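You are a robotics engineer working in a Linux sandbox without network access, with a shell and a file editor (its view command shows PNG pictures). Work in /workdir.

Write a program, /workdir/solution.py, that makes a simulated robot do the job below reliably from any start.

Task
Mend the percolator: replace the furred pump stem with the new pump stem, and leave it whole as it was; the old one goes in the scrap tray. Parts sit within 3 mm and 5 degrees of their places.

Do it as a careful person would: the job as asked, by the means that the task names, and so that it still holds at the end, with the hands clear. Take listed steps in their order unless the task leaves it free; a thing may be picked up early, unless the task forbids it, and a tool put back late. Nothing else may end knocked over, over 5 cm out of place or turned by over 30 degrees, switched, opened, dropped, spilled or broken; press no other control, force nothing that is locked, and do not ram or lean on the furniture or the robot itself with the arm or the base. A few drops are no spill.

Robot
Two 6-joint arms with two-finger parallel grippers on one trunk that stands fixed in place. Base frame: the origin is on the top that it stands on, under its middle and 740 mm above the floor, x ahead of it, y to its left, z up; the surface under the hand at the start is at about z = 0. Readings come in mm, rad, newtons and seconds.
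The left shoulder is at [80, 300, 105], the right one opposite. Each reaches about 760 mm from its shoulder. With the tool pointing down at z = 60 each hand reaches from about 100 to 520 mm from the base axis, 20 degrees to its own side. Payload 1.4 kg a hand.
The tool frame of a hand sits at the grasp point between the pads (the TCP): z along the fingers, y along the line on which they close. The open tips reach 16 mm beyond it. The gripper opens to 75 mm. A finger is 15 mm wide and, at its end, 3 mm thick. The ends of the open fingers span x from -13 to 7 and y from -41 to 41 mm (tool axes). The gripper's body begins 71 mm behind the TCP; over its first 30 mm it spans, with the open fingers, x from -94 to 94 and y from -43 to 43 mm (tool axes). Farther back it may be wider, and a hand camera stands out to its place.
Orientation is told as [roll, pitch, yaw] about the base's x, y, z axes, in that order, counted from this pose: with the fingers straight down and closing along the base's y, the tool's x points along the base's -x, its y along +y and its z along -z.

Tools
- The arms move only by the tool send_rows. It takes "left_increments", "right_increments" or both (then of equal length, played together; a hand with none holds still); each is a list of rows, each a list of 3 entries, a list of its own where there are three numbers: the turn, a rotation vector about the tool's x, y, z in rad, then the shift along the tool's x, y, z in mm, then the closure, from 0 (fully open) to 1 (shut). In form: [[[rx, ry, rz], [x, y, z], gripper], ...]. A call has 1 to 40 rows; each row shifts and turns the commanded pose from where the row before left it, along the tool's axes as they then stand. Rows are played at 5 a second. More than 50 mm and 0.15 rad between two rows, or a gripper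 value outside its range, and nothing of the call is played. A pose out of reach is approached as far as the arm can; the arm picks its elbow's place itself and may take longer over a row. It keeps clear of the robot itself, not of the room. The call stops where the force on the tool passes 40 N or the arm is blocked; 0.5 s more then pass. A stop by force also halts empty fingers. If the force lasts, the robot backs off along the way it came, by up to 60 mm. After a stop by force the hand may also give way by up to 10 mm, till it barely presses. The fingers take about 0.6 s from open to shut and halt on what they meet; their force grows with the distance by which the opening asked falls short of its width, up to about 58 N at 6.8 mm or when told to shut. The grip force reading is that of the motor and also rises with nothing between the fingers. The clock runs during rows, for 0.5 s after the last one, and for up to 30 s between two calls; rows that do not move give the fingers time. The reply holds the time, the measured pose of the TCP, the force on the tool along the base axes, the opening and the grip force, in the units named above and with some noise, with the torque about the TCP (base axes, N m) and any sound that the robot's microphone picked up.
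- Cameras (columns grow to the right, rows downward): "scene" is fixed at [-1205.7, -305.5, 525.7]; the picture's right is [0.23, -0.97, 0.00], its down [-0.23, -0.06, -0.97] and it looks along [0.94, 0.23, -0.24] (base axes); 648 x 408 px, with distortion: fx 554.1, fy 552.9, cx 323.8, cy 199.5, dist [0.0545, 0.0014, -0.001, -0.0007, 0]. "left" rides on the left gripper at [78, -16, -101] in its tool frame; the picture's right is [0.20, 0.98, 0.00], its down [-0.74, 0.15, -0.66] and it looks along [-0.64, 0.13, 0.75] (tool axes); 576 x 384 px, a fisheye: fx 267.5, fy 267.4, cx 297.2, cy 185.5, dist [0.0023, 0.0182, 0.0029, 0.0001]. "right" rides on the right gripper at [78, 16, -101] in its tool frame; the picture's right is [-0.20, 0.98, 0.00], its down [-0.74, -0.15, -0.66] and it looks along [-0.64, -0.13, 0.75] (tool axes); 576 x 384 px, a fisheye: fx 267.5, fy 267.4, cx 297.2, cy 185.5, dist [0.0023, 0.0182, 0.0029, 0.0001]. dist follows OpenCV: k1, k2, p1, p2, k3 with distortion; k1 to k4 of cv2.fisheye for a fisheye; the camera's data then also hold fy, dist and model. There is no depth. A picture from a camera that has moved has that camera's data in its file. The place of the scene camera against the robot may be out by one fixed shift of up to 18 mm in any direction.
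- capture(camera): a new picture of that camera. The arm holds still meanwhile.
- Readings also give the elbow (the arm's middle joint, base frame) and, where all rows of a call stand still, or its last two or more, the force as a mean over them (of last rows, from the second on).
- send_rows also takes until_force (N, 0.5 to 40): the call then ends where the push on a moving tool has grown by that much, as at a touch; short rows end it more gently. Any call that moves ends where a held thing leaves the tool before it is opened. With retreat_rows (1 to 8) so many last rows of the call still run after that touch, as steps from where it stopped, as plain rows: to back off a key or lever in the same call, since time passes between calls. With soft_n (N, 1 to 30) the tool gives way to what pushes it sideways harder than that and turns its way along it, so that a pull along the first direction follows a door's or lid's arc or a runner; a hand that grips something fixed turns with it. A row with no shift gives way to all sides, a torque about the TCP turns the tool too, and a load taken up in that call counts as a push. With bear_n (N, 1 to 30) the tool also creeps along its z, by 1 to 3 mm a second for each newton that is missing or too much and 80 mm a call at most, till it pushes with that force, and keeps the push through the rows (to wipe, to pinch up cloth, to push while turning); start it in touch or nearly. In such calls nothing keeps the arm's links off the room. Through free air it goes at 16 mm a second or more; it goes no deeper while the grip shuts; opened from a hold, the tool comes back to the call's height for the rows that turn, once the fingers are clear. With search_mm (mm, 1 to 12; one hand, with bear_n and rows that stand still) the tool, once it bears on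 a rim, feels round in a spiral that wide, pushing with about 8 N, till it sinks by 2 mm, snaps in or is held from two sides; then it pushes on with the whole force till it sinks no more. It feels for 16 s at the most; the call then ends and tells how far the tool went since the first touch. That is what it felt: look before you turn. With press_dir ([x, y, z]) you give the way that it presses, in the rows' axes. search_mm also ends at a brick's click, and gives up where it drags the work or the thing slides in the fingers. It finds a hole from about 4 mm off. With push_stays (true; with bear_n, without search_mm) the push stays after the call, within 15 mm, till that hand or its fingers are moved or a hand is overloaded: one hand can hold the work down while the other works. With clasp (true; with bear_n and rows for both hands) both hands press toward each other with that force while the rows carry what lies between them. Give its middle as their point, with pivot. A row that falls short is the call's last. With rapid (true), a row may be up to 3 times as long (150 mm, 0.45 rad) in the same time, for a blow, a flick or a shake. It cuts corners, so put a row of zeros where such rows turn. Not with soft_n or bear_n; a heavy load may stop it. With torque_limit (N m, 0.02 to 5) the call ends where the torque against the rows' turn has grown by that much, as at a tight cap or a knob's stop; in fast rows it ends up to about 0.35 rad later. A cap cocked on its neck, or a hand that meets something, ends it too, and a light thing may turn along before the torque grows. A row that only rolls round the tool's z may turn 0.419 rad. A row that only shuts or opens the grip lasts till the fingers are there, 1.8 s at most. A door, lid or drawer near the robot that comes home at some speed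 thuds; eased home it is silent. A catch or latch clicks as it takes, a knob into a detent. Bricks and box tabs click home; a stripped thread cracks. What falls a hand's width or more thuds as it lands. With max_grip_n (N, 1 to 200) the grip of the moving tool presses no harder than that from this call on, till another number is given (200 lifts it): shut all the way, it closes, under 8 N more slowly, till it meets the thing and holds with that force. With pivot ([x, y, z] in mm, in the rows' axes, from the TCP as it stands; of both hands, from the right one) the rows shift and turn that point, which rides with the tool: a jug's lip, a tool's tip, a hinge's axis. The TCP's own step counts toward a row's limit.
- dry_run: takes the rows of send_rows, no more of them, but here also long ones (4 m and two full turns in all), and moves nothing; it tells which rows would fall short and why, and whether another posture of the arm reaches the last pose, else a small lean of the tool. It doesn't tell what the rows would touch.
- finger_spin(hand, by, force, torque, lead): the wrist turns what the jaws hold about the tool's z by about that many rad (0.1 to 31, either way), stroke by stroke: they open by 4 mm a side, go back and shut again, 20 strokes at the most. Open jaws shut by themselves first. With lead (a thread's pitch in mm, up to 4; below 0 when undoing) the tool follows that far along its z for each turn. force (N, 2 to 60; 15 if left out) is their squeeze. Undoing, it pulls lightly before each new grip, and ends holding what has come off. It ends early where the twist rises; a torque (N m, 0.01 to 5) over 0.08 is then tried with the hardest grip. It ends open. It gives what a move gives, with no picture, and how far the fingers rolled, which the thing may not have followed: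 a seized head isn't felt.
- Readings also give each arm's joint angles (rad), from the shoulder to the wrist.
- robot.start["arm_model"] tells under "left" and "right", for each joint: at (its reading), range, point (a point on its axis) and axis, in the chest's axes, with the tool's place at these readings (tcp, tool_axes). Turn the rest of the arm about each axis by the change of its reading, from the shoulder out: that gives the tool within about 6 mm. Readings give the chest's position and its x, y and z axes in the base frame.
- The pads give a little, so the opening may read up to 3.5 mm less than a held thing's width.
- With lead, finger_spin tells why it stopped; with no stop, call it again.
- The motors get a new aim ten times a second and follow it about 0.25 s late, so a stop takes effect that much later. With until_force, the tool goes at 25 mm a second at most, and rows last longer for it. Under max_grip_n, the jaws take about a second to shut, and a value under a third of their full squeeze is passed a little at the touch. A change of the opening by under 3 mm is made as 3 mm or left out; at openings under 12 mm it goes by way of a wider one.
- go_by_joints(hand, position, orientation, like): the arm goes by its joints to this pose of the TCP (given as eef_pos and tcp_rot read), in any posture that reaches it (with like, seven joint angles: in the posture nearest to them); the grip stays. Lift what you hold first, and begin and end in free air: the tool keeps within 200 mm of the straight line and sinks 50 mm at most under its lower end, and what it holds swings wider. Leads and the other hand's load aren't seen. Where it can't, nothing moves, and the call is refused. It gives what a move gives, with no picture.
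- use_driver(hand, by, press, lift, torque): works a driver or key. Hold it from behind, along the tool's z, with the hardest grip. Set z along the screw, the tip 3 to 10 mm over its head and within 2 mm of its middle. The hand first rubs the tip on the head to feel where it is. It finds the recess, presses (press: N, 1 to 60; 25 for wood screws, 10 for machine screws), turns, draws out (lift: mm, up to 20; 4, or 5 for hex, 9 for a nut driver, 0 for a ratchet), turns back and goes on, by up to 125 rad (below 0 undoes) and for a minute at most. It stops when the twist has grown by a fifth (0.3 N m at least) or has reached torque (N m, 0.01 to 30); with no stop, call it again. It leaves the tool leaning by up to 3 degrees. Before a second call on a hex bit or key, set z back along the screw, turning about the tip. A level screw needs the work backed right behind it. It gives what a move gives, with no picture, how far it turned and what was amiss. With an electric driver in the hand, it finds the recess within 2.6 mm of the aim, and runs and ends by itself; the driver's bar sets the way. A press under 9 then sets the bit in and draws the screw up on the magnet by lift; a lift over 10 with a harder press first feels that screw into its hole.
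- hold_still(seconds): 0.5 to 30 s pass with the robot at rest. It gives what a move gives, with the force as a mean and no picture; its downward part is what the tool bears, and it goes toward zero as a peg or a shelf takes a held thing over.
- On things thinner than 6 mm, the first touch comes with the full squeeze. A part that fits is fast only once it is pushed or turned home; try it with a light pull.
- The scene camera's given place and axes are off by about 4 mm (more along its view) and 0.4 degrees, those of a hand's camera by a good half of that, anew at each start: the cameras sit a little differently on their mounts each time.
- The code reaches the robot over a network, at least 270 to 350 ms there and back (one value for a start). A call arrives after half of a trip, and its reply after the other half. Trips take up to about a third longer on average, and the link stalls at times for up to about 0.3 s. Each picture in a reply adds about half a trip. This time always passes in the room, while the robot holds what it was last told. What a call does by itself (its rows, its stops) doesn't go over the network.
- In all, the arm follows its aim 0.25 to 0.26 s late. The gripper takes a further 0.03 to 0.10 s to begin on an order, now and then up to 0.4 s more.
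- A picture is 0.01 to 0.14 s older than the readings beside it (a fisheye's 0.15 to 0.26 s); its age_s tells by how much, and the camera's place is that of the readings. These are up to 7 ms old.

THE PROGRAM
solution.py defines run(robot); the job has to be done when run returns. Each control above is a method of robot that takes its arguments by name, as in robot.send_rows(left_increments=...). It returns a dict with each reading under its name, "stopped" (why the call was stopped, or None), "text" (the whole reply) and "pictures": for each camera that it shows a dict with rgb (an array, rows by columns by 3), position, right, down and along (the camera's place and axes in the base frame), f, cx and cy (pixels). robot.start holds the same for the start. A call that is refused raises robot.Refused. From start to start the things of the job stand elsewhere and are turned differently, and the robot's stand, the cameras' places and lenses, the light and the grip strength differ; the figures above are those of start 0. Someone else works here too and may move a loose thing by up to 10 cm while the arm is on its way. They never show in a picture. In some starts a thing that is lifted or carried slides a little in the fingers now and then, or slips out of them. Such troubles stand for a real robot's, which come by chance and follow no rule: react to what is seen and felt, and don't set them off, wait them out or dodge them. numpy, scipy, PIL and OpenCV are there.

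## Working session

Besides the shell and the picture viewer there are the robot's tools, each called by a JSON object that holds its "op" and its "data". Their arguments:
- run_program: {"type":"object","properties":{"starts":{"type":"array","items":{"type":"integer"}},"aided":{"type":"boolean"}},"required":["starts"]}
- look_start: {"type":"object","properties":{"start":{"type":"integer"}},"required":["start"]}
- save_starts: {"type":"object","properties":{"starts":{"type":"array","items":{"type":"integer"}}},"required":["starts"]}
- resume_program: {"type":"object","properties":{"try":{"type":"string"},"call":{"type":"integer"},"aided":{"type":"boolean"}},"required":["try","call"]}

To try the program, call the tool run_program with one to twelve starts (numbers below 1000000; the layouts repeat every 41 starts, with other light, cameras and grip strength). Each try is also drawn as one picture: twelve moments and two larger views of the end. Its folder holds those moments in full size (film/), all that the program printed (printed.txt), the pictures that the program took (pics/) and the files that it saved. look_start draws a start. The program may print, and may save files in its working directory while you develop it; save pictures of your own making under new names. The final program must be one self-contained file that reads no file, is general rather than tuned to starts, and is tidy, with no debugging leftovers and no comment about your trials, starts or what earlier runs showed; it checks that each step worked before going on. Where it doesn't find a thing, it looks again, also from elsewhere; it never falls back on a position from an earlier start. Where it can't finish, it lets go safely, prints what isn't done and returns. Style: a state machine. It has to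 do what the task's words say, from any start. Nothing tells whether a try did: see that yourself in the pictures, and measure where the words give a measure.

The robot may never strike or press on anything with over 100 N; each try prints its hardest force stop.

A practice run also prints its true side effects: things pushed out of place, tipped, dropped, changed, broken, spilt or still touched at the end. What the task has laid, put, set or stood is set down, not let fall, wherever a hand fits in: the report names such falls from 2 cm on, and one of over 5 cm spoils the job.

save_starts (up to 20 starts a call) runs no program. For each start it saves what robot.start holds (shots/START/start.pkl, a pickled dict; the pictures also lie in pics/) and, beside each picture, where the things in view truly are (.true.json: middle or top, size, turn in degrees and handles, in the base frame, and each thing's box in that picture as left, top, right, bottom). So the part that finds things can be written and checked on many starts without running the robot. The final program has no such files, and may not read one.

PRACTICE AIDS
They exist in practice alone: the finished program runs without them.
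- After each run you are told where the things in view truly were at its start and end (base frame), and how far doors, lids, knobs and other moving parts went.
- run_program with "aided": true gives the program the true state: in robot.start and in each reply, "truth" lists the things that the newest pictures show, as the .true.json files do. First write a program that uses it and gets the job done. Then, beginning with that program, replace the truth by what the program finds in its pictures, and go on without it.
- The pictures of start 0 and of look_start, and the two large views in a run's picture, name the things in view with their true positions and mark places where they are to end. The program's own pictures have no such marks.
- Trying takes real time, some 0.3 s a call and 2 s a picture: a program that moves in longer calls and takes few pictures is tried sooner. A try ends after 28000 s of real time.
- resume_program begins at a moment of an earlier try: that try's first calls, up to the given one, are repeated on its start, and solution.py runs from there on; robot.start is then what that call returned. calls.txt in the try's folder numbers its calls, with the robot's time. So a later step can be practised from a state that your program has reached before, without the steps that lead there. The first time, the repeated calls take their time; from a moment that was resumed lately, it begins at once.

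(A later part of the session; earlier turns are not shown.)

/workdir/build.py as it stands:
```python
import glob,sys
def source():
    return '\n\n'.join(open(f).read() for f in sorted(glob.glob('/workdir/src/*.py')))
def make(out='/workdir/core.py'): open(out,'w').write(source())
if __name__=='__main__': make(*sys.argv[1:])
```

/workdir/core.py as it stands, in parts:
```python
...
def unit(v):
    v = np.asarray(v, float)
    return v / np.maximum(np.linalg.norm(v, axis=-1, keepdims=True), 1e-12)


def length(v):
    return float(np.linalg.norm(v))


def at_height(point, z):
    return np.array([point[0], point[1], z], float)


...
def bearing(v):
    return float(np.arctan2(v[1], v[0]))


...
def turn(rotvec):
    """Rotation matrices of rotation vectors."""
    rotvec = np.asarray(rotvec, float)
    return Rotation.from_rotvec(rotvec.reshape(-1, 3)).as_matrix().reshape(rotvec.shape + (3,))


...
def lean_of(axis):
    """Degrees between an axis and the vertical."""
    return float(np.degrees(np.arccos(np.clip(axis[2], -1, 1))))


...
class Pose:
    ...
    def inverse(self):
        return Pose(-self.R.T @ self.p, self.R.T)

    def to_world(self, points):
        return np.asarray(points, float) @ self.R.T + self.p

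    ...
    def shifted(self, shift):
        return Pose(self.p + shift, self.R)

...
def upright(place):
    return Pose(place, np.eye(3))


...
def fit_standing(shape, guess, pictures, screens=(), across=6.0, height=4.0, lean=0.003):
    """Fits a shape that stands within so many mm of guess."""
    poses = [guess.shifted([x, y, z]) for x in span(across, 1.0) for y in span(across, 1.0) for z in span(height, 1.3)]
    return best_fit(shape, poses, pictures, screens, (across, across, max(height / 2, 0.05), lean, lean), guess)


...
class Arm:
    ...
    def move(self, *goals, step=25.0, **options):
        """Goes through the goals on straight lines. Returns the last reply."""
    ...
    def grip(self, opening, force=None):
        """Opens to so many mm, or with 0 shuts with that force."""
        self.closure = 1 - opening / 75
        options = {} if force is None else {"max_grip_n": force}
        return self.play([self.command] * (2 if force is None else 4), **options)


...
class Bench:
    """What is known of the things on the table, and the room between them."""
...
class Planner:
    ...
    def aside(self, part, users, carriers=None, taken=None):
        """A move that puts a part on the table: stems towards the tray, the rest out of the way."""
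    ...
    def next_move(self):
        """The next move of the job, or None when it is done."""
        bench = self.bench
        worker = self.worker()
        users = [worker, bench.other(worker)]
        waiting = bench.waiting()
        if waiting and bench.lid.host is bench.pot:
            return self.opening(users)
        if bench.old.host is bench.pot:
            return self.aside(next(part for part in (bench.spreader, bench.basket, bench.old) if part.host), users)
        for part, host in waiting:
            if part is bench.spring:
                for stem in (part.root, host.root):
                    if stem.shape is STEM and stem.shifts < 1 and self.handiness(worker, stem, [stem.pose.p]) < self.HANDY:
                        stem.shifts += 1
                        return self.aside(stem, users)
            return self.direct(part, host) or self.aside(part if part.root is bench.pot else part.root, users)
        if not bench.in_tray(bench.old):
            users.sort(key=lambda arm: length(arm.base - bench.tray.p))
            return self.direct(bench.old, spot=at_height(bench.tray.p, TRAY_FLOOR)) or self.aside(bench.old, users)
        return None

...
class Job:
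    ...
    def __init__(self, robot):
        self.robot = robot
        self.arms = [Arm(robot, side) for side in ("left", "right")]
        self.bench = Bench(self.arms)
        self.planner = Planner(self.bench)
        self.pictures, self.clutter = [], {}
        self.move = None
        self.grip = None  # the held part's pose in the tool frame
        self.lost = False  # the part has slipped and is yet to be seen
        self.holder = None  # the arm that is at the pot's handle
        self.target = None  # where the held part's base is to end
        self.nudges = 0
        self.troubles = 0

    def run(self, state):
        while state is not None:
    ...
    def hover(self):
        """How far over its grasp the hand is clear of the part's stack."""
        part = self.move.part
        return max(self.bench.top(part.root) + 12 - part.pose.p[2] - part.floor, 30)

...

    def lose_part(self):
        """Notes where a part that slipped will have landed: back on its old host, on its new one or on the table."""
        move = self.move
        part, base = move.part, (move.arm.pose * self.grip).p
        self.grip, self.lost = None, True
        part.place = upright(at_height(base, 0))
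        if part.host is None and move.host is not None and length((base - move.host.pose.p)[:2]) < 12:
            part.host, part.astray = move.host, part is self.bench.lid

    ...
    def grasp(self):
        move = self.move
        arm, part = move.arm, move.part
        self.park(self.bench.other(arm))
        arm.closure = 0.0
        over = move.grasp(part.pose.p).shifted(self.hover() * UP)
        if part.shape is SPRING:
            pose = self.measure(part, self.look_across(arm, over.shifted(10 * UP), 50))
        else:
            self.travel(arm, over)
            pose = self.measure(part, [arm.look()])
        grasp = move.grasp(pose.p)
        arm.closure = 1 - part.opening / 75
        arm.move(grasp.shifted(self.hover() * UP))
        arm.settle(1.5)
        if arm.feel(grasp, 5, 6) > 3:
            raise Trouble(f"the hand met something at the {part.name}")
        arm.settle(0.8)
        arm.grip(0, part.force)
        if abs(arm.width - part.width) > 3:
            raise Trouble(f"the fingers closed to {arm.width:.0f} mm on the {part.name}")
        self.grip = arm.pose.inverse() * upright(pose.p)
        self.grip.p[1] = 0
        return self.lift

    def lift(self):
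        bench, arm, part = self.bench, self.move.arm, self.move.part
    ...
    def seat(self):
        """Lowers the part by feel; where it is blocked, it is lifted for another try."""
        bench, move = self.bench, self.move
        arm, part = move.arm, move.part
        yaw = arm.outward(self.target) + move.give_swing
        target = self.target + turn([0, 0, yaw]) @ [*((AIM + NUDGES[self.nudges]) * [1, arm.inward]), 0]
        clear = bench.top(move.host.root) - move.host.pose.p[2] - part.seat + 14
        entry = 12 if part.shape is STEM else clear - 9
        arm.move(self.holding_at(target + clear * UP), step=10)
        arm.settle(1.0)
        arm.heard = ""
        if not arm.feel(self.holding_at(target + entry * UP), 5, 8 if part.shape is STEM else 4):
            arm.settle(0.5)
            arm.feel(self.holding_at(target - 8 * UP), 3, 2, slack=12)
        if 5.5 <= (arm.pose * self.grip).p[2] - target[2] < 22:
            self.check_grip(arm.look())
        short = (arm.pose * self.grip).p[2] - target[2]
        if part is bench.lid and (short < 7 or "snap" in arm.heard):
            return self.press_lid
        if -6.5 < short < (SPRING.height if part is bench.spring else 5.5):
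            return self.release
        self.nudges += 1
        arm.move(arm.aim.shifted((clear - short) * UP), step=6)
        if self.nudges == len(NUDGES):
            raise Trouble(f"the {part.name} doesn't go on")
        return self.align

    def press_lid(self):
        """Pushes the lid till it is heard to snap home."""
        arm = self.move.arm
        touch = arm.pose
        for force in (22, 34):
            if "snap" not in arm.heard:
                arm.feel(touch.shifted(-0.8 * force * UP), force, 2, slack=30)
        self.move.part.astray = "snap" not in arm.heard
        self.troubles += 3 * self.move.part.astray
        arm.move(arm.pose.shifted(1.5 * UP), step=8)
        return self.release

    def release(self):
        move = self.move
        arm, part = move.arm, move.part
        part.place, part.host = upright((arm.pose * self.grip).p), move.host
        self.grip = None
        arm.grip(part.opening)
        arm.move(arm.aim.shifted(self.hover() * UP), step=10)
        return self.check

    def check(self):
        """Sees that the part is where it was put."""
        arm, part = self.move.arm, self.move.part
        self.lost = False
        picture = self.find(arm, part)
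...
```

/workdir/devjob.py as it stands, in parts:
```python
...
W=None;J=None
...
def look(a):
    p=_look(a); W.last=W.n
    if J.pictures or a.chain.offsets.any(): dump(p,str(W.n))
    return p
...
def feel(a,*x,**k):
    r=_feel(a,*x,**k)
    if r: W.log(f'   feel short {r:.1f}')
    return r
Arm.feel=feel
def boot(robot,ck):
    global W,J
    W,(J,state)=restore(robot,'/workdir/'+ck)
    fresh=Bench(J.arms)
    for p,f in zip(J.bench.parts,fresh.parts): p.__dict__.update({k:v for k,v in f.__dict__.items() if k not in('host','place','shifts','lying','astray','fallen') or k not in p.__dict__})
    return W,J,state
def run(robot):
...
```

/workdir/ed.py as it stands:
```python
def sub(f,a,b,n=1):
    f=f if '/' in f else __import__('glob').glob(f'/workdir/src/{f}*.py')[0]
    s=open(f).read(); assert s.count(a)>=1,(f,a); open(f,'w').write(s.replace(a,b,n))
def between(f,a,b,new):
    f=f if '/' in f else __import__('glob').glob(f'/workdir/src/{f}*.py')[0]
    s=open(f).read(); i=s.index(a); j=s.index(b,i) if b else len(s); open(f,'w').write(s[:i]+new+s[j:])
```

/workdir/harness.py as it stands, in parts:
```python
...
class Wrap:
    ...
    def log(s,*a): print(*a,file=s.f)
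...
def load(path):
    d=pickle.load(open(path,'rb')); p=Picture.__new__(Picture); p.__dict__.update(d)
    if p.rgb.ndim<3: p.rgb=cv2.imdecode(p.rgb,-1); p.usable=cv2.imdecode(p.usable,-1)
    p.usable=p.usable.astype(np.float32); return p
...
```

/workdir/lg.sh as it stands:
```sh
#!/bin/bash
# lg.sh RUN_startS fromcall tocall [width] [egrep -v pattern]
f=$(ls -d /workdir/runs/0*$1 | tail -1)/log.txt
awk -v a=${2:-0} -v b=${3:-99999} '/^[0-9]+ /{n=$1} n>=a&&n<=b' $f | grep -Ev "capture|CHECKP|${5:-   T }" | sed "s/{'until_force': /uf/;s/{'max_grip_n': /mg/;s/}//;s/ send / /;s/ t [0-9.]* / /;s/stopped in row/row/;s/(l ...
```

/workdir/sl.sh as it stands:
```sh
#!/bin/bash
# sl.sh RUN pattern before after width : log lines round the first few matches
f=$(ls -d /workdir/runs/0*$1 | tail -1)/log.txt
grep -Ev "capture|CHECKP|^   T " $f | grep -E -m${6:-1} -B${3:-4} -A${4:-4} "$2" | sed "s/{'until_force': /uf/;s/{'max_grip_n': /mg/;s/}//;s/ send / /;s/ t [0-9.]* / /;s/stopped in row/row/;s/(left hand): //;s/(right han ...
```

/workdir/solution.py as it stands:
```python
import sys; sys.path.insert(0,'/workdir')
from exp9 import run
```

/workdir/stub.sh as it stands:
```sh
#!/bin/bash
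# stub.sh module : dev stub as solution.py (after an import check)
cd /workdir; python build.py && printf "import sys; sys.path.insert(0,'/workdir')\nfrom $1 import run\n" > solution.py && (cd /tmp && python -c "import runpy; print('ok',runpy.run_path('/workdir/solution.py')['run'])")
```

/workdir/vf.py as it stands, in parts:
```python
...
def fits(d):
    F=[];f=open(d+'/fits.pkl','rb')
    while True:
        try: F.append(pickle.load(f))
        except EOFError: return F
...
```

View /workdir/v/m.png

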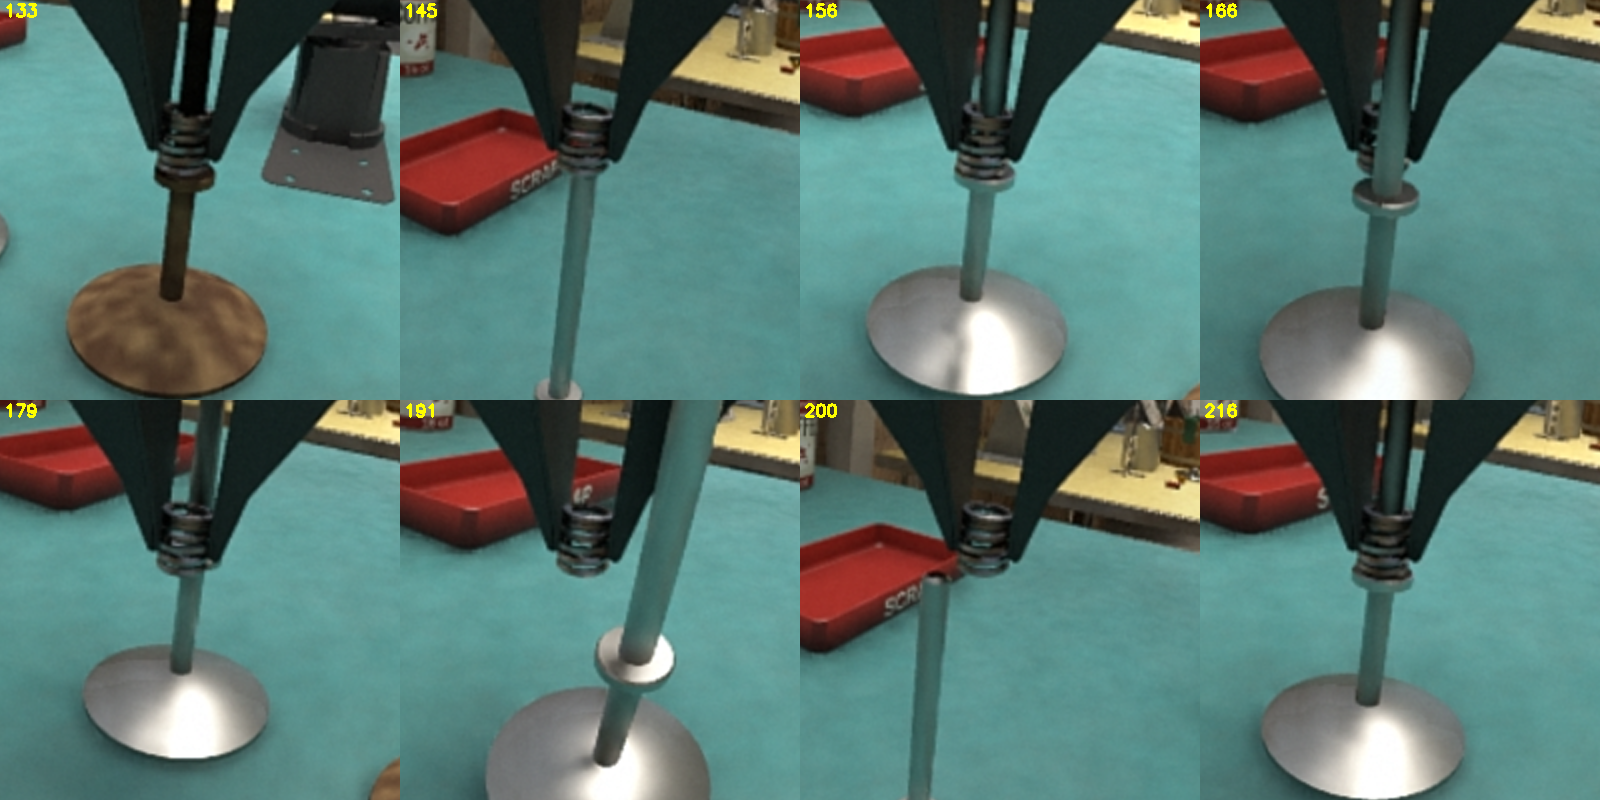

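```bash
cd /workdir && cat > t_tilt.py <<'E'
import glob,re,sys
from vf import *
for d in sorted(sum([glob.glob('runs/'+a+'*') for a in sys.argv[1:]],[])):
    L=open(d+'/log.txt').read().split('\n'); m='';st='';C={}
    for i,l in enumerate(L):
        w=l.split()
        if l.startswith('== approach'): m=' '.join(w[5:9])
        if l.startswith('== '): st=w[1]
        if st=='check' and 'capture' in l:
            for k in('basket -> new','spreader plate -> new'):
                if m.startswith(k): C.setdefault(k[:3],int(w[0]))
    out=[]
    for k,sh,seat in(('bas',BASKET,75),('spr',SPREADER,115)):
        if k not in C: continue
        p=load(f'{d}/p/{C[k]}.pkl'); F=[f for f in fits(d) if f[0]==C[k] and f[2]=='POT']
        pot,q=fit_standing(POT,F[-1][3],[p],lean=0.003)
        b,q1=fit_standing(sh,pot*upright(seat*UP),[p],[(POT,pot)],4,4,0.05)
        r=pot.inverse()*b; t=[t for n,t in p.T.items() if ('grounds' if k=='bas' else 'spreader') in n][0]
        out.append('%s lean %.1f %s top %s q%.2f true %d z%d'%(k,lean_of(r.R[:,2]),np.degrees(r.R[:2,2]),r.to_world(sh.height*UP)-[0,0,seat+sh.height],q1,t['tilt'],t['foot_top_z'][0]))
    print(d[5:],' | '.join(out))
E
python t_tilt.py 025 027
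```

```text
025_start1 bas lean 1.6 [1.1 1.1] top [-0.2  1.9  1.3] q0.58 true 0 z75 | spr lean 1.1 [1.  0.3] top [-1.1  2.1  2.6] q0.68 true 0 z115
025_start10 bas lean 0.7 [-0.4  0.5] top [-1.  -1.6 -0.2] q0.62 true 0 z75 | spr lean 0.7 [0.5 0.5] top [-1.8  0.6  2.4] q0.73 true 0 z115
025_start11 
025_start12 bas lean 0.9 [0.5 0.7] top [ 1.8  0.1 -0.3] q0.59 true 0 z75 | spr lean 0.7 [0.4 0.5] top [-2.5  1.6  2.2] q0.79 true 0 z115
025_start14 bas lean 2.1 [0.9 1.9] top [0.3 2.  1.3] q0.58 true 0 z75 | spr lean 1.2 [0.1 1.2] top [-0.3  1.6  2.2] q0.61 true 0 z115
025_start15 
025_start16 
025_start17 bas lean 2.3 [-1.4  1.9] top [0.6 0.9 1.2] q0.61 true 0 z75 | spr lean 1.0 [0.6 0.9] top [-1.   2.1  3.5] q0.75 true 0 z115
025_start4 bas lean 0.7 [-0.1  0.7] top [-0.4  1.7  0.2] q0.72 true 0 z75 | spr lean 0.8 [0.2 0.7] top [-2.   2.   1.6] q0.77 true 0 z115
025_start5 bas lean 0.5 [-0.2  0.5] top [-1.8  0.6  1.8] q0.61 true 0 z75 | spr lean 0.4 [0.3 0.3] top [-4.8  1.5  4.7] q0.63 true 0 z115
025_start7 bas lean 0.7 [0.1 0.7] top [1.5 0.5 1. ] q0.63 true 0 z75 | spr lean 0.7 [-0.1  0.7] top [-1.8  2.6  2.9] q0.81 true 0 z115
025_start9 bas lean 1.4 [0.6 1.2] top [-0.5  2.5  2.8] q0.57 true 0 z75 | spr lean 1.2 [ 1.2 -0.3] top [-1.5  1.9  5.1] q0.73 true 0 z115
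027_start15 bas lean 1.7 [1.7 0.1] top [ 0.  -0.8  1.9] q0.59 true 5 z72 | spr lean 2.9 [ 2.8 -0.6] top [-0.5  0.4  3.6] q0.69 true 4 z112
027_start18 bas lean 3.7 [-0.6  3.6] top [-2.9  4.5 -5.6] q0.39 true 0 z59 | spr lean 1.6 [-1.6  0.1] top [-1.7  2.3 -7.6] q0.41 true 0 z99
027_start19 
027_start20 bas lean 0.6 [0.2 0.5] top [-2.2  1.   0. ] q0.60 true 0 z75 | spr lean 1.0 [0.8 0.7] top [-3.3  2.6  2.9] q0.59 true 0 z115
027_start21 bas lean 1.0 [0.2 1. ] top [-1.5  0.3  1.7] q0.60 true 0 z75 | spr lean 1.0 [0.2 1. ] top [-1.2  3.1  3.7] q0.73 true 0 z115
027_start23 bas lean 1.6 [-0.2  1.6] top [-1.  -2.  -0.2] q0.64 true 0 z75 | spr lean 1.0 [0.1 0.9] top [-1.4  0.6  2. ] q0.69 true 0 z115Traceback (most recent call last):
  File "/workdir/t_tilt.py", line 16, in <module>
    pot,q=fit_standing(POT,F[-1][3],[p],lean=0.003)
                           ~^^^^
IndexError: list index out of range
```

```bash
cd /workdir && cat > e2.py <<'E'
from ed import *
sub('60','''        self.nudges = 0
        self.troubles = 0
''','''        self.threaded = None  # how the spring's stem looked from the hand that took the spring off it
        self.correction = np.zeros(3)
        self.nudges = 0
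        self.troubles = 0
''')
sub('60','''    def lose_part(self):''','''    def off_stem(self, stem):
        """How far the held spring looks to be from a stem's collar, outward and sideways."""
        picture = self.look(self.move.arm)
        pose, _ = fit_standing(STEM, stem.pose, [picture], (), 10, 5, 0.03)
        apart = (picture.tool * self.grip).p - pose.to_world(self.move.part.seat * UP)
        return at_height(turn([0, 0, -bearing(picture.tool.R[:, 2])]) @ apart, 0)

    def lose_part(self):''')
sub('60','''        self.grip.p[1] = 0
''','''        self.grip.p[1] = 0
        if part.shape is SPRING and part.host is not None:
            self.threaded = self.off_stem(part.host)
''')
sub('60','''        self.nudges = 0
        return self.set_down''','''        self.nudges, self.correction = 0, np.zeros(3)
        return self.set_down''')
sub('60','''        target = self.target + turn([0, 0, yaw]) @ [*((AIM + NUDGES[self.nudges]) * [1, arm.inward]), 0]''',
'''        target = self.target + turn([0, 0, yaw]) @ (self.correction + [*((AIM + NUDGES[self.nudges]) * [1, arm.inward]), 0])''')
sub('60','''        if -6.5 < short < (SPRING.height if part is bench.spring else 5.5):
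            return self.release
''','''        if part is bench.spring and short < SPRING.height:
            miss = self.off_stem(move.host) - self.threaded
            if length(miss) < 7:
                return self.release
            self.correction = self.correction - 5 * unit(miss)
        elif -6.5 < short < 5.5:
            return self.release
''')
sub('60','''        for force in (22, 34):
            if "snap" not in arm.heard:
                arm.feel(touch.shifted(-0.8 * force * UP), force, 2, slack=30)
        self.move.part.astray = "snap" not in arm.heard
        self.troubles += 3 * self.move.part.astray
''','''        for force in (22, 31):
            if "snap" not in arm.heard:
                arm.feel(touch.shifted(-0.8 * force * UP), force, 2, slack=30)
        if "snap" not in arm.heard:
            self.troubles += 2
            self.lid_failures += 1
            self.bench.lid.astray = True
            self.bench.new.astray = self.lid_failures % 2 == 0
''')
sub('60','''"""Pushes the lid till it is heard to snap home."""''','''"""Pushes the lid till it is heard to snap home. If it fails twice, the stem under it is seated anew."""''')
sub('60','''        self.nudges = 0
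        self.troubles = 0
''','''        self.nudges = 0
        self.lid_failures = 0
        self.troubles = 0
''')
sub('55','''        if bench.old.host is bench.pot:
            return self.aside(next(part for part in (bench.spreader, bench.basket, bench.old) if part.host), users)
''','''        for part in (bench.spreader, bench.basket):
            if part.host is bench.old or part.host is bench.new and bench.new.astray:
                return self.aside(part, users)
        if bench.old.host is bench.pot:
            return self.aside(bench.old, users)
''')
sub('60','''        arm.grip(part.opening)
        arm.move(arm.aim.shifted(self.hover() * UP), step=10)
        return self.check''','''        arm.grip(part.opening)
        if part.shape is SPRING and part.host is not None:
            arm.grip(0, part.force)
            if arm.width < part.width - 3:
                part.host, part.place = None, upright(at_height(part.place.p, 0))
            arm.grip(part.opening)
        arm.move(arm.aim.shifted(self.hover() * UP), step=10)
        return self.check''')
sub('/workdir/devjob.py','''def boot(''','''_off=Job.off_stem
def off(J,stem):
    r=_off(J,stem); W.log('   OFF',stem.name,r); return r
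Job.off_stem=off
def boot(''')
sub('/workdir/devjob.py','''    fresh=Bench(J.arms)
''','''    fresh=Bench(J.arms)
    for k,v in Job(Wrap(robot) if 0 else W0(W)).__dict__.items(): J.__dict__.setdefault(k,v)
''')
sub('/workdir/devjob.py','''def boot(''','''class W0:
    def __init__(s,W): s.start=pickle.load(open('/workdir/shots/0/start.pkl','rb'))
def boot(''')
sub('/workdir/devjob.py','Job(Wrap(robot) if 0 else W0(W))','Job(W0(W))')
E
python e2.py; echo '{}' > conf.json; ./stub.sh devjob
```

```text
ok <function run at 0x7fd24d695c60>
```

{"op": "run_program", "data": {"starts": [32,33,34,35,36,37,38,40,15,18,21,27], "aided": true}}

```text
start 32: the program ran to its end; ended at 610 s after 291 calls; force stops 0; side effects: none; picture: runs/031_start32/film.png
truly, at the start (base frame, mm): percolator pot middle [332.0, 91.0, 63.0], turned -22.0 degrees; percolator lid middle [326.0, 93.0, 143.0], turned -22.0 degrees; perc scrap top [372.0, -147.0, 4.0], turned -116.0 degrees; scrap tray middle [372.0, -147.0, 14.0], turned -116.0 degrees; percolator leaflet middle [632.0, 45.0, 133.0], turned -87.0 degrees; coffee can middle [720.0, -400.0, 70.0], turned -100.0 degrees
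truly, at the end (base frame, mm): percolator pot middle [331.0, 95.0, 63.0], turned -18.0 degrees; new pump stem middle [327.0, 96.0, 73.0], turned -3.0 degrees; spreader plate middle [326.0, 96.0, 122.0], turned -14.0 degrees; percolator lid middle [326.0, 97.0, 143.0], turned -21.0 degrees; furred pump stem middle [380.0, -147.0, 73.0], turned -81.0 degrees; perc scrap top [372.0, -147.0, 4.0], turned -117.0 degrees
set_down: something slipped from the left hand
The percolator is mended.

start 33: the program ran to its end; ended at 350 s after 144 calls; force stops 0; side effects: none; picture: runs/031_start33/film.png
truly, at the start (base frame, mm): percolator pot middle [298.0, 106.0, 63.0], turned -105.0 degrees; new pump stem middle [115.0, -55.0, 69.0], turned 58.0 degrees; percolator lid middle [299.0, 112.0, 143.0], turned -105.0 degrees; perc scrap top [350.0, -150.0, 4.0], turned -90.0 degrees; percolator leaflet middle [552.0, 299.0, 133.0], turned -100.0 degrees; scrap tray middle [350.0, -150.0, 14.0], turned -90.0 degrees; coffee can middle [670.0, -350.0, 70.0], turned -100.0 degrees
truly, at the end (base frame, mm): percolator pot middle [297.0, 107.0, 63.0], turned -104.0 degrees; new pump stem middle [115.0, -55.0, 69.0], turned 58.0 degrees; basket spring middle [303.0, 104.0, 12.0], turned 38.0 degrees; spreader plate middle [394.0, 476.0, 8.0], turned -39.0 degrees; percolator lid middle [259.0, 490.0, 24.0], turned -22.0 degrees; furred pump stem middle [337.0, 318.0, 69.0], turned -67.0 degrees; scrap tray middle [350.0, -150.0, 14.0], turned -90.0 degrees; percolator leaflet middle [552.0, 299.0, 133.0], turned -100.0 degrees
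set_down: something slipped from the left hand
align: something slipped from the left hand
choose: there is no way to put the spring aside
choose: there is no way to put the spring aside
choose: there is no way to put the spring aside
choose: there is no way to put the spring aside
choose: there is no way to put the spring aside
choose: there is no way to put the spring aside
choose: there is no way to put the spring aside
choose: there is no way to put the spring aside
choose: there is no way to put the spring aside
choose: there is no way to put the spring aside
choose: there is no way to put the spring aside
choose: there is no way to put the spring aside
choose: there is no way to put the spring aside
Not done: the spring isn't seated on the new stem; the new stem isn't seated on the pot; the basket isn't seated on the new stem; the spreader plate isn't seated on the new stem; the lid isn't seated on the pot; the furred stem isn't in the scrap tray

start 34: the program ran to its end; ended at 621 s after 298 calls; force stops 0; side effects: none; picture: runs/031_start34/film.png
truly, at the start (base frame, mm): percolator pot middle [368.0, 166.0, 63.0], turned -124.0 degrees; new pump stem middle [133.0, 65.0, 69.0], turned 82.0 degrees; spreader plate middle [371.0, 171.0, 122.0], turned -124.0 degrees; percolator lid middle [371.0, 171.0, 143.0], turned -124.0 degrees; furred pump stem middle [371.0, 171.0, 73.0], turned -124.0 degrees; perc scrap top [400.0, -100.0, 4.0], turned -90.0 degrees; scrap tray middle [400.0, -100.0, 14.0], turned -90.0 degrees; percolator leaflet middle [638.0, 293.0, 133.0], turned -99.0 degrees; coffee can middle [720.0, -300.0, 70.0], turned -100.0 degrees
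truly, at the end (base frame, mm): percolator pot middle [370.0, 167.0, 63.0], turned -124.0 degrees; new pump stem middle [375.0, 172.0, 73.0], turned 132.0 degrees; spreader plate middle [375.0, 172.0, 122.0], turned -134.0 degrees; percolator lid middle [373.0, 172.0, 143.0], turned -126.0 degrees; furred pump stem middle [403.0, -99.0, 73.0], turned 172.0 degrees; perc scrap top [400.0, -100.0, 4.0], turned -90.0 degrees
The percolator is mended.

start 35: the program ran to its end; ended at 472 s after 224 calls; force stops 0; side effects: none; picture: runs/031_start35/film.png
truly, at the start (base frame, mm): percolator pot middle [275.0, 100.0, 63.0], turned -60.0 degrees; new pump stem middle [134.0, -202.0, 69.0], turned 91.0 degrees; percolator lid middle [273.0, 105.0, 143.0], turned -60.0 degrees; perc scrap top [400.0, -200.0, 4.0], turned -90.0 degrees; scrap tray middle [400.0, -200.0, 14.0], turned -90.0 degrees; percolator leaflet middle [584.0, 247.0, 133.0], turned -99.0 degrees; coffee can middle [720.0, -400.0, 70.0], turned -100.0 degrees
truly, at the end (base frame, mm): percolator pot middle [275.0, 99.0, 63.0], turned -61.0 degrees; new pump stem middle [145.0, -218.0, 69.0], turned 73.0 degrees; basket spring middle [124.0, -185.0, 8.0], turned -103.0 degrees; spreader plate middle [401.0, 481.0, 8.0], turned 6.0 degrees; percolator lid middle [259.0, 494.0, 24.0], turned 26.0 degrees; furred pump stem middle [200.0, -51.0, 69.0], turned -87.0 degrees; perc scrap top [400.0, -200.0, 4.0], turned -90.0 degrees; scrap tray middle [400.0, -200.0, 14.0], turned -90.0 degrees
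align: the left arm didn't get through
set_down: row 1 steps farther than a row can; nothing moved
align: the left arm didn't get through
set_down: row 1 steps farther than a row can; nothing moved
set_down: row 1 steps farther than a row can; nothing moved
set_down: row 1 steps farther than a row can; nothing moved
set_down: row 1 steps farther than a row can; nothing moved
set_down: row 1 steps farther than a row can; nothing moved
set_down: row 1 steps farther than a row can; nothing moved
set_down: row 1 steps farther than a row can; nothing moved
set_down: row 1 steps farther than a row can; nothing moved
set_down: row 1 steps farther than a row can; nothing moved
set_down: row 1 steps farther than a row can; nothing moved
set_down: row 1 steps farther than a row can; nothing moved
set_down: row 1 steps farther than a row can; nothing moved
set_down: row 1 steps farther than a row can; nothing moved
set_down: row 1 steps farther than a row can; nothing moved
set_down: row 1 steps farther than a row can; nothing moved
Not done: the spring isn't seated on the new stem; the new stem isn't seated on the pot; the basket isn't seated on the new stem; the spreader plate isn't seated on the new stem; the lid isn't seated on the pot; the furred stem isn't in the scrap tray

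start 36: the program ran to its end; ended at 629 s after 302 calls; force stops 0; side effects: none; picture: runs/031_start36/film.png
truly, at the start (base frame, mm): percolator pot middle [354.0, 148.0, 63.0], turned -20.0 degrees; new pump stem middle [265.0, -40.0, 69.0], turned -64.0 degrees; spreader plate middle [348.0, 150.0, 122.0], turned -20.0 degrees; percolator lid middle [348.0, 150.0, 143.0], turned -20.0 degrees; furred pump stem middle [348.0, 150.0, 73.0], turned -20.0 degrees; perc scrap top [400.0, -200.0, 4.0], turned -90.0 degrees; scrap tray middle [400.0, -200.0, 14.0], turned -90.0 degrees; percolator leaflet middle [642.0, 259.0, 133.0], turned -83.0 degrees; coffee can middle [720.0, -400.0, 70.0], turned -100.0 degrees
truly, at the end (base frame, mm): percolator pot middle [356.0, 152.0, 63.0], turned -19.0 degrees; new pump stem middle [351.0, 153.0, 73.0], turned -32.0 degrees; spreader plate middle [352.0, 153.0, 122.0], turned -18.0 degrees; percolator lid middle [350.0, 154.0, 143.0], turned -18.0 degrees; furred pump stem middle [404.0, -197.0, 73.0], turned -120.0 degrees; perc scrap top [400.0, -200.0, 4.0], turned -90.0 degrees; scrap tray middle [400.0, -200.0, 14.0], turned -90.0 degrees
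The percolator is mended.

start 37: the program ran to its end; ended at 620 s after 280 calls; force stops 0; side effects: none; picture: runs/031_start37/film.png
truly, at the start (base frame, mm): percolator pot middle [315.0, 156.0, 63.0], turned -157.0 degrees; spreader plate middle [321.0, 159.0, 122.0], turned -157.0 degrees; percolator lid middle [321.0, 159.0, 143.0], turned -157.0 degrees; perc scrap top [400.0, -200.0, 4.0], turned -90.0 degrees; scrap tray middle [400.0, -200.0, 14.0], turned -90.0 degrees; percolator leaflet middle [634.0, 253.0, 133.0], turned -86.0 degrees; coffee can middle [720.0, -400.0, 70.0], turned -100.0 degrees
truly, at the end (base frame, mm): percolator pot middle [316.0, 156.0, 63.0], turned -157.0 degrees; new pump stem middle [322.0, 158.0, 73.0], turned -99.0 degrees; spreader plate middle [323.0, 159.0, 122.0], turned -154.0 degrees; percolator lid middle [321.0, 159.0, 143.0], turned -158.0 degrees; furred pump stem middle [399.0, -198.0, 73.0], turned 132.0 degrees; perc scrap top [400.0, -200.0, 4.0], turned -90.0 degrees; scrap tray middle [400.0, -200.0, 14.0], turned -90.0 degrees
The percolator is mended.

start 38: the program ran to its end; ended at 687 s after 318 calls; force stops 0; side effects: none; picture: runs/031_start38/film.png
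truly, at the start (base frame, mm): new pump stem middle [236.0, -170.0, 69.0], turned -25.0 degrees; perc scrap top [400.0, -300.0, 4.0], turned -90.0 degrees; scrap tray middle [400.0, -300.0, 14.0], turned -90.0 degrees; percolator leaflet middle [620.0, 75.0, 133.0], turned -100.0 degrees; coffee can middle [720.0, -500.0, 70.0], turned -100.0 degrees
truly, at the end (base frame, mm): percolator pot middle [192.0, 11.0, 63.0], turned -44.0 degrees; new pump stem middle [189.0, 14.0, 73.0], turned -21.0 degrees; spreader plate middle [190.0, 14.0, 122.0], turned -43.0 degrees; percolator lid middle [188.0, 15.0, 143.0], turned -42.0 degrees; furred pump stem middle [402.0, -302.0, 73.0], turned -66.0 degrees; perc scrap top [400.0, -300.0, 4.0], turned -90.0 degrees; scrap tray middle [400.0, -300.0, 14.0], turned -90.0 degrees
The percolator is mended.

start 40: the program ran to its end; ended at 644 s after 297 calls; force stops 0; side effects: none; picture: runs/031_start40/film.png
truly, at the start (base frame, mm): percolator pot middle [248.0, 123.0, 63.0], turned -65.0 degrees; new pump stem middle [283.0, -92.0, 69.0], turned 89.0 degrees; perc scrap top [400.0, -200.0, 4.0], turned -90.0 degrees; scrap tray middle [400.0, -200.0, 14.0], turned -90.0 degrees; percolator leaflet middle [595.0, 146.0, 133.0], turned -96.0 degrees; coffee can middle [720.0, -400.0, 70.0], turned -100.0 degrees
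truly, at the end (base frame, mm): percolator pot middle [244.0, 124.0, 63.0], turned -64.0 degrees; new pump stem middle [243.0, 129.0, 73.0], turned 106.0 degrees; spreader plate middle [244.0, 129.0, 122.0], turned -64.0 degrees; percolator lid middle [242.0, 129.0, 143.0], turned -63.0 degrees; furred pump stem middle [406.0, -199.0, 73.0], turned -147.0 degrees; perc scrap top [400.0, -200.0, 4.0], turned -90.0 degrees; scrap tray middle [400.0, -200.0, 14.0], turned -90.0 degrees
The percolator is mended.

start 15: the program ran to its end; ended at 605 s after 274 calls; force stops 0; side effects: none; picture: runs/031_start15/film.png
truly, at the start (base frame, mm): percolator pot middle [292.0, 134.0, 63.0], turned -146.0 degrees; new pump stem middle [208.0, -148.0, 69.0], turned -79.0 degrees; percolator lid middle [297.0, 137.0, 143.0], turned -146.0 degrees; perc scrap top [350.0, -150.0, 4.0], turned -90.0 degrees; scrap tray middle [350.0, -150.0, 14.0], turned -90.0 degrees; coffee can middle [670.0, -350.0, 70.0], turned -100.0 degrees; percolator leaflet middle [610.0, 104.0, 133.0], turned -82.0 degrees
truly, at the end (base frame, mm): percolator pot middle [293.0, 134.0, 63.0], turned -144.0 degrees; percolator lid middle [298.0, 138.0, 143.0], turned -141.0 degrees; furred pump stem middle [352.0, -149.0, 73.0], turned -167.0 degrees; perc scrap top [350.0, -150.0, 4.0], turned -90.0 degrees; scrap tray middle [350.0, -150.0, 14.0], turned -90.0 degrees
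The percolator is mended.

start 18: the program ran to its end; ended at 604 s after 299 calls; force stops 0; side effects: none; picture: runs/031_start18/film.png
truly, at the start (base frame, mm): percolator pot middle [312.0, 83.0, 63.0], turned -102.0 degrees; new pump stem middle [198.0, -86.0, 69.0], turned -137.0 degrees; percolator lid middle [314.0, 89.0, 143.0], turned -102.0 degrees; perc scrap top [400.0, -300.0, 4.0], turned -90.0 degrees; scrap tray middle [400.0, -300.0, 14.0], turned -90.0 degrees; percolator leaflet middle [579.0, 174.0, 133.0], turned -86.0 degrees; coffee can middle [720.0, -500.0, 70.0], turned -100.0 degrees
truly, at the end (base frame, mm): percolator pot middle [309.0, 85.0, 63.0], turned -101.0 degrees; new pump stem middle [311.0, 91.0, 73.0], turned -110.0 degrees; spreader plate middle [312.0, 92.0, 122.0], turned -108.0 degrees; percolator lid middle [310.0, 90.0, 143.0], turned -102.0 degrees; furred pump stem middle [401.0, -302.0, 73.0], turned 136.0 degrees; perc scrap top [400.0, -300.0, 4.0], turned -90.0 degrees; scrap tray middle [400.0, -300.0, 14.0], turned -90.0 degrees
The percolator is mended.

start 21: the program ran to its end; ended at 680 s after 309 calls; force stops 0; side effects: none; picture: runs/031_start21/film.png
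truly, at the start (base frame, mm): percolator pot middle [201.0, -2.0, 63.0], turned -102.0 degrees; new pump stem middle [197.0, -179.0, 69.0], turned -125.0 degrees; percolator lid middle [202.0, 4.0, 143.0], turned -102.0 degrees; perc scrap top [400.0, -300.0, 4.0], turned -90.0 degrees; scrap tray middle [400.0, -300.0, 14.0], turned -90.0 degrees; percolator leaflet middle [524.0, 64.0, 133.0], turned -105.0 degrees; coffee can middle [720.0, -500.0, 70.0], turned -100.0 degrees
truly, at the end (base frame, mm): percolator pot middle [207.0, 0.0, 63.0], turned -107.0 degrees; percolator lid middle [209.0, 6.0, 143.0], turned -105.0 degrees; furred pump stem middle [395.0, -296.0, 73.0], turned -102.0 degrees; perc scrap top [400.0, -300.0, 4.0], turned -90.0 degrees; scrap tray middle [400.0, -300.0, 14.0], turned -90.0 degrees
The percolator is mended.

start 27: the program ran to its end; ended at 684 s after 335 calls; force stops 0; side effects: none; picture: runs/031_start27/film.png
truly, at the start (base frame, mm): percolator pot middle [337.0, 159.0, 63.0], turned -32.0 degrees; new pump stem middle [249.0, -129.0, 69.0], turned 171.0 degrees; spreader plate middle [332.0, 162.0, 122.0], turned -32.0 degrees; percolator lid middle [332.0, 162.0, 143.0], turned -32.0 degrees; furred pump stem middle [332.0, 162.0, 73.0], turned -32.0 degrees; perc scrap top [400.0, -200.0, 4.0], turned -90.0 degrees; scrap tray middle [400.0, -200.0, 14.0], turned -90.0 degrees; percolator leaflet middle [612.0, 183.0, 133.0], turned -79.0 degrees; coffee can middle [720.0, -400.0, 70.0], turned -100.0 degrees
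truly, at the end (base frame, mm): percolator pot middle [338.0, 166.0, 63.0], turned -35.0 degrees; new pump stem middle [335.0, 170.0, 73.0], turned -148.0 degrees; spreader plate middle [335.0, 170.0, 122.0], turned -39.0 degrees; percolator lid middle [333.0, 170.0, 143.0], turned -59.0 degrees; furred pump stem middle [401.0, -198.0, 73.0], turned -93.0 degrees; perc scrap top [400.0, -200.0, 4.0], turned -90.0 degrees; scrap tray middle [400.0, -200.0, 14.0], turned -90.0 degrees
grasp: the basket isn't where it was
align: something slipped from the left hand
The percolator is mended.
```

```bash
cd /workdir && grep -E "^== (approach|reach_handle|recover|find_host)|!!|heard" runs/031_start35/log.txt | uniq | head -12 | cut -c1-150; ./sl.sh 31_start35 "!!" 32 14 190 1; grep OFF runs/031*/log.txt | cut -c10- | awk '{printf "%s%s",$0,(NR%2?" | ":"\n")}' | sed 's/.log.txt: *OFF//g'
```

```text
== reach_handle call 44 left lid -> [257.8 491.1   0. ] pitch 25 swings [0. 0.]
58 send l 6 {'until_force': 25} t 143.7 [265.5, 101.0, 203.3] F [-0.2, 1.3, -1.1] w 28.2 36.2 heard: pop
== approach call 71 left spreader plate -> [395.5 478.5   0. ] pitch 30 swings [0. 0.]
== approach call 88 left basket -> [250.  629.2   0. ] pitch 30 swings [0. 0.]
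== approach call 106 left furred stem -> [202.4 -52.2   0. ] pitch 35 swings [0. 0.]
== approach call 126 left spring -> new stem pitch 35 swings [0. 0.]
!!  align Trouble("the left arm didn't get through")
== recover call 161
!!  set_down Refused('row 1 steps farther than a row can; nothing moved')
== recover call 162
== approach call 171 left spring -> new stem pitch 35 swings [0. 0.]
!!  align Trouble("the left arm didn't get through")
   OFF furred stem [-0.9  0.   0. ]
== lift call 139
140 l 16 uf8 [186.8,-51.9,182.3] F [-1.1,1.8,-0.4] w 12.6 14.0
== align call 141
142 l 8  [165.7,-162.7,200.6] F [0.2,2.8,-0.9] w 12.6 13.8
144 l 5  [71.1,-176.7,197.6] F [-1.3,2.4,-0.9] w 12.6 13.9 left hand out of reach,approached as far as the arm can: row 5 (row 5: the arm would meet the other arm; short by 8.0 mm and 0.0 ra
   fit_stan STEM [ 133.6 -198.7    4.1] lean [0.6 1. ] q 0.72 err [-0.4  3.3  4.1] tilt 0
== seat call 145
   REL spring out 1.8 side 3.4 pitch 35 nudge 0
146 l 6  [71.3,-177.1,198.4] F [-0.1,0.5,-1.3] w 12.6 14.0 left hand out of reach,approached as far as the arm can: row 1 (row 1: the arm would meet the other arm; short by 8.0 mm and 0.0 ra
147 l 15 uf5 [71.3,-177.1,198.5] F [-0.8,0.7,0.0] w 12.6 14.2 left hand out of reach,approached as far as the arm can: row 1 (row 1: the arm would meet the other arm; short by 4.0 mm and 0.0
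148 l 40 uf3 [105.4,-194.0,128.4] F [-0.2,0.6,0.4] w 12.6 14.3
149 l 23 uf3 [124.5,-205.6,91.4] F [-0.5,1.4,-0.1] w 12.6 13.9 row 23 TOUCH
   feel short 6.1
   fit_stan STEM [ 143.5 -213.1    1.6] lean [1.  0.1] q 0.83 err [0.5 0.9 1.6] tilt 0
   OFF new stem [-13.9  -5.4   0. ]
151 l 17  [126.7,-205.7,180.0] F [-0.2,2.3,-0.7] w 12.6 13.7 left hand out of reach,approached as far as the arm can: row 16 (row 16: the arm would meet the other arm; short by 6.0 mm and 0.
== align call 151
152 l 5  [165.1,-160.5,201.6] F [0.0,-2.4,0.8] w 12.6 14.1
154 l 5  [62.9,-172.7,203.4] F [0.2,-0.7,0.8] w 12.6 14.0
   fit_stan STEM [ 137.9 -199.3    6. ] lean [ 0.7 -0.4] q 0.41 err [-6.1 15.7  6. ] tilt 0
   search_s STEM [ 146.2 -217.1   -2.2] lean [0. 0.] q 0.87 err [ 2.2 -2.1 -2.2] tilt 0
   fit_stan STEM [ 144.8 -213.1    2.7] lean [0.7 0.8] q 0.87 err [0.8 1.9 2.7] tilt 0
== seat call 155
   REL spring out -0.3 side 2.3 pitch 35 nudge 1
156 l 9  [63.1,-173.0,202.8] F [0.8,0.0,-0.4] w 12.6 14.1 left hand out of reach,approached as far as the arm can: row 1 (row 1: the arm would meet the other arm; short by 9.0 mm and 0.0 rad
157 l 22 uf5 [64.1,-173.4,201.9] F [0.6,-0.1,-0.8] w 12.6 13.7 left hand out of reach,approached as far as the arm can: row 1 (row 1: the arm would meet the other arm; short by 3.0 mm and 0.
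158 l 40 uf3 [84.1,-186.4,175.5] F [0.4,1.0,-0.2] w 12.6 14.3 the left forearm leant on something,up to 7 N
159 l 32 uf3 [84.1,-186.4,175.1] F [-0.1,0.1,1.0] w 12.6 14.0
160 l 3  [83.7,-185.9,185.5] F [0.3,0.9,-1.1] w 12.6 13.9 the left forearm leant on something,up to 7 N
== align call 160
161 l 8  [125.1,-141.6,287.5] F [-0.1,0.8,-2.0] w 12.6 14.0
!!  align Trouble("the left arm didn't get through")
== recover call 161
== set_down call 161
162 l 40  [113.9,-127.7,312.8] F [-0.2,-0.7,-0.4] w 12.6 14.1 left hand out of reach,approached as far as the arm can: row 2 (row 2: joint 4 at its end (1 is at the shoulder); short by 33.0 
!!  set_down Refused('row 1 steps farther than a row can; nothing moved')
== recover call 162
== set_down call 162
163 l 40  [344.0,311.4,98.4] F [0.1,0.2,0.2] w 12.6 14.3
164 l 5  [319.2,360.9,75.8] F [2.1,-0.4,0.8] w 12.6 14.0
166 l 3  [321.0,360.4,47.8] F [-0.5,0.3,-0.2] w 12.6 14.0
167 l 13 uf4 [322.7,359.7,28.4] F [0.1,0.1,0.1] w 12.6 14.3 row 9 TOUCH
   feel short 18.1
== release call 167
168 l 2  [322.0,359.6,28.5] F [0.9,0.2,0.2] w 36.6 0.0
169 l 3  [322.2,358.8,58.4] F [-0.5,-0.8,-0.9] w 36.6 0.1
start15 furred stem [0.3 0.5 0. ] | start15 new stem [-3.1 -0.2  0. ]
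start18 furred stem [5.2 1.6 0. ] | start18 new stem [2.7 1.  0. ]
start21 furred stem [1.2 0.7 0. ] | start21 new stem [-1.1  0.9  0. ]
start27 furred stem [-0.8 -0.6  0. ] | start27 new stem [-1.1  0.9  0. ]
start32 furred stem [ 4.5 -0.9  0. ] | start32 new stem [1.8 0.1 0. ]
start33 furred stem [1.5 0.6 0. ] | start34 furred stem [ 2.9 -0.1  0. ]
start34 new stem [1.1 0.4 0. ] | start35 furred stem [-0.9  0.   0. ]
start35 new stem [-13.9  -5.4   0. ] | start36 furred stem [ 1.4 -1.3  0. ]
start36 new stem [-0.4  0.1  0. ] | start37 furred stem [-1.6 -0.3  0. ]
start37 new stem [-3.2  0.7  0. ] | start38 furred stem [-0.2 -0.   0. ]
start38 new stem [-0.1  0.   0. ] | start40 furred stem [-3.3  0.1  0. ]
start40 new stem [-3.3 -0.7  0. ] | 
```

```bash
cd /workdir && grep -h "would meet" runs/0*/log.txt | grep -o "would meet[^;]*" | sort | uniq -c; grep -l "would meet" runs/0*/log.txt | tr '\n' ' '; grep -E "^(144|151|156|158|162) " runs/031_start35/log.txt | cut -c100-600; ./lg.sh 31_start35 183 215 200 "   T |^==|^!!|fit_|OFF" | head -40
```

```text
     26 would meet the other arm
      1 would meet the robot's body
runs/012_start6/log.txt runs/014_start6/log.txt runs/015_start6/log.txt runs/024_start13/log.txt runs/031_start35/log.txt  approached as far as the arm can: row 5 (row 5: the arm would meet the other arm; short by 8.0 mm and 0.0 rad)
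h, approached as far as the arm can: row 16 (row 16: the arm would meet the other arm; short by 6.0 mm and 0.0 rad)
approached as far as the arm can: row 1 (row 1: the arm would meet the other arm; short by 9.0 mm and 0.0 rad)
eft forearm leant on something, up to 7 N
ch, approached as far as the arm can: row 2 (row 2: joint 4 at its end (1 is at the shoulder); short by 33.0 mm and 0.017 rad)
183 l 6 uf8 [327.2,360.5,61.2] F [-0.2,-0.1,-0.3] w 12.6 15.2
185 l 40  [305.5,-59.6,199.9] F [-0.7,1.2,-0.1] w 12.6 15.9
186 l 11  [177.6,-172.9,201.5] F [-0.7,1.3,-0.4] w 12.6 15.2
188 l 5  [109.0,-186.1,199.2] F [-0.2,-0.9,-0.3] w 12.6 15.2 left hand out of reach,approached as far as the arm can: row 4 (row 4: the arm would meet the other arm; short by 12.0 mm and 0.0 rad)
189 l 40  [108.6,-186.7,201.9] F [1.3,-2.1,1.2] w 12.6 15.2 left hand out of reach,approached as far as the arm can: row 1 (row 1: the arm would meet the other arm; short by 14.0 mm and 0.0 rad)
190 l 40  [108.5,-186.7,201.6] F [-0.2,-1.0,0.9] w 12.6 14.9 left hand out of reach,approached as far as the arm can: row 1 (row 1: the arm would meet the other arm; short by 13.0 mm and 0.0 rad)
191 l 40  [108.6,-186.7,201.6] F [0.4,-0.1,0.0] w 12.6 14.8 left hand out of reach,approached as far as the arm can: row 1 (row 1: the arm would meet the other arm; short by 13.0 mm and 0.0 rad)
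192 l 40  [108.6,-186.7,201.6] F [0.2,0.1,-0.5] w 12.6 14.8 left hand out of reach,approached as far as the arm can: row 1 (row 1: the arm would meet the other arm; short by 13.0 mm and 0.0 rad)
193 l 40  [108.6,-186.7,201.5] F [1.3,0.1,-0.4] w 12.6 15.8 left hand out of reach,approached as far as the arm can: row 1 (row 1: the arm would meet the other arm; short by 13.0 mm and 0.0 rad)
194 l 40  [108.6,-186.7,201.5] F [-0.3,-0.4,0.4] w 12.6 15.5 left hand out of reach,approached as far as the arm can: row 1 (row 1: the arm would meet the other arm; short by 13.0 mm and 0.0 rad)
195 l 40  [108.6,-186.7,201.5] F [-0.9,-0.1,-0.4] w 12.6 15.4 left hand out of reach,approached as far as the arm can: row 1 (row 1: the arm would meet the other arm; short by 14.0 mm and 0.0 rad)
196 l 40  [108.6,-186.6,201.5] F [0.8,-0.2,0.1] w 12.6 15.3 left hand out of reach,approached as far as the arm can: row 1 (row 1: the arm would meet the other arm; short by 13.0 mm and 0.0 rad)
197 l 40  [108.6,-186.6,201.5] F [-0.1,0.6,-1.6] w 12.6 14.8 left hand out of reach,approached as far as the arm can: row 1 (row 1: the arm would meet the other arm; short by 13.0 mm and 0.0 rad)
198 l 40  [108.6,-186.6,201.4] F [0.5,-0.4,-0.9] w 12.6 15.0 left hand out of reach,approached as far as the arm can: row 1 (row 1: the arm would meet the other arm; short by 13.0 mm and 0.0 rad)
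199 l 40  [108.6,-186.6,201.4] F [0.3,0.1,-0.6] w 12.6 15.2 left hand out of reach,approached as far as the arm can: row 1 (row 1: the arm would meet the other arm; short by 13.0 mm and 0.0 rad)
200 l 40  [108.6,-186.6,201.4] F [-0.4,0.6,0.4] w 12.6 15.6 left hand out of reach,approached as far as the arm can: row 1 (row 1: the arm would meet the other arm; short by 14.0 mm and 0.0 rad)
201 l 40  [108.6,-186.6,201.4] F [0.4,-0.1,0.1] w 12.6 15.6 left hand out of reach,approached as far as the arm can: row 1 (row 1: the arm would meet the other arm; short by 13.0 mm and 0.0 rad)
202 l 40  [108.6,-186.6,201.4] F [0.2,-0.2,-0.5] w 12.6 15.3 left hand out of reach,approached as far as the arm can: row 1 (row 1: the arm would meet the other arm; short by 13.0 mm and 0.0 rad)
203 l 40  [108.6,-186.6,201.4] F [0.6,0.9,0.1] w 12.6 15.4 left hand out of reach,approached as far as the arm can: row 1 (row 1: the arm would meet the other arm; short by 13.0 mm and 0.0 rad)
204 l 36 uf4 [110.6,-189.9,33.9] F [0.0,1.1,0.4] w 12.6 15.5 row 36 TOUCH
205 l 3 uf4 [111.5,-191.0,33.7] F [0.4,0.3,-1.1] w 12.6 15.5 row 3 TOUCH
   feel short 10.5
206 l 2  [113.2,-190.5,33.4] F [-0.7,0.9,0.5] w 36.6 0.1
207 l 16 uf10 [116.2,-191.3,53.6] F [-0.2,0.5,1.1] w 36.6 0.1 row 3 the arm was blocked (arm near the robot's body); the commanded pose is now the measured one
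208 l 14 uf10 [116.6,-190.9,54.0] F [-0.5,-0.9,0.2] w 36.6 0.0 row 1 the arm was blocked (arm near the robot's body); the commanded pose is now the measured one
   feel short 137.2
END 208 471.8
```

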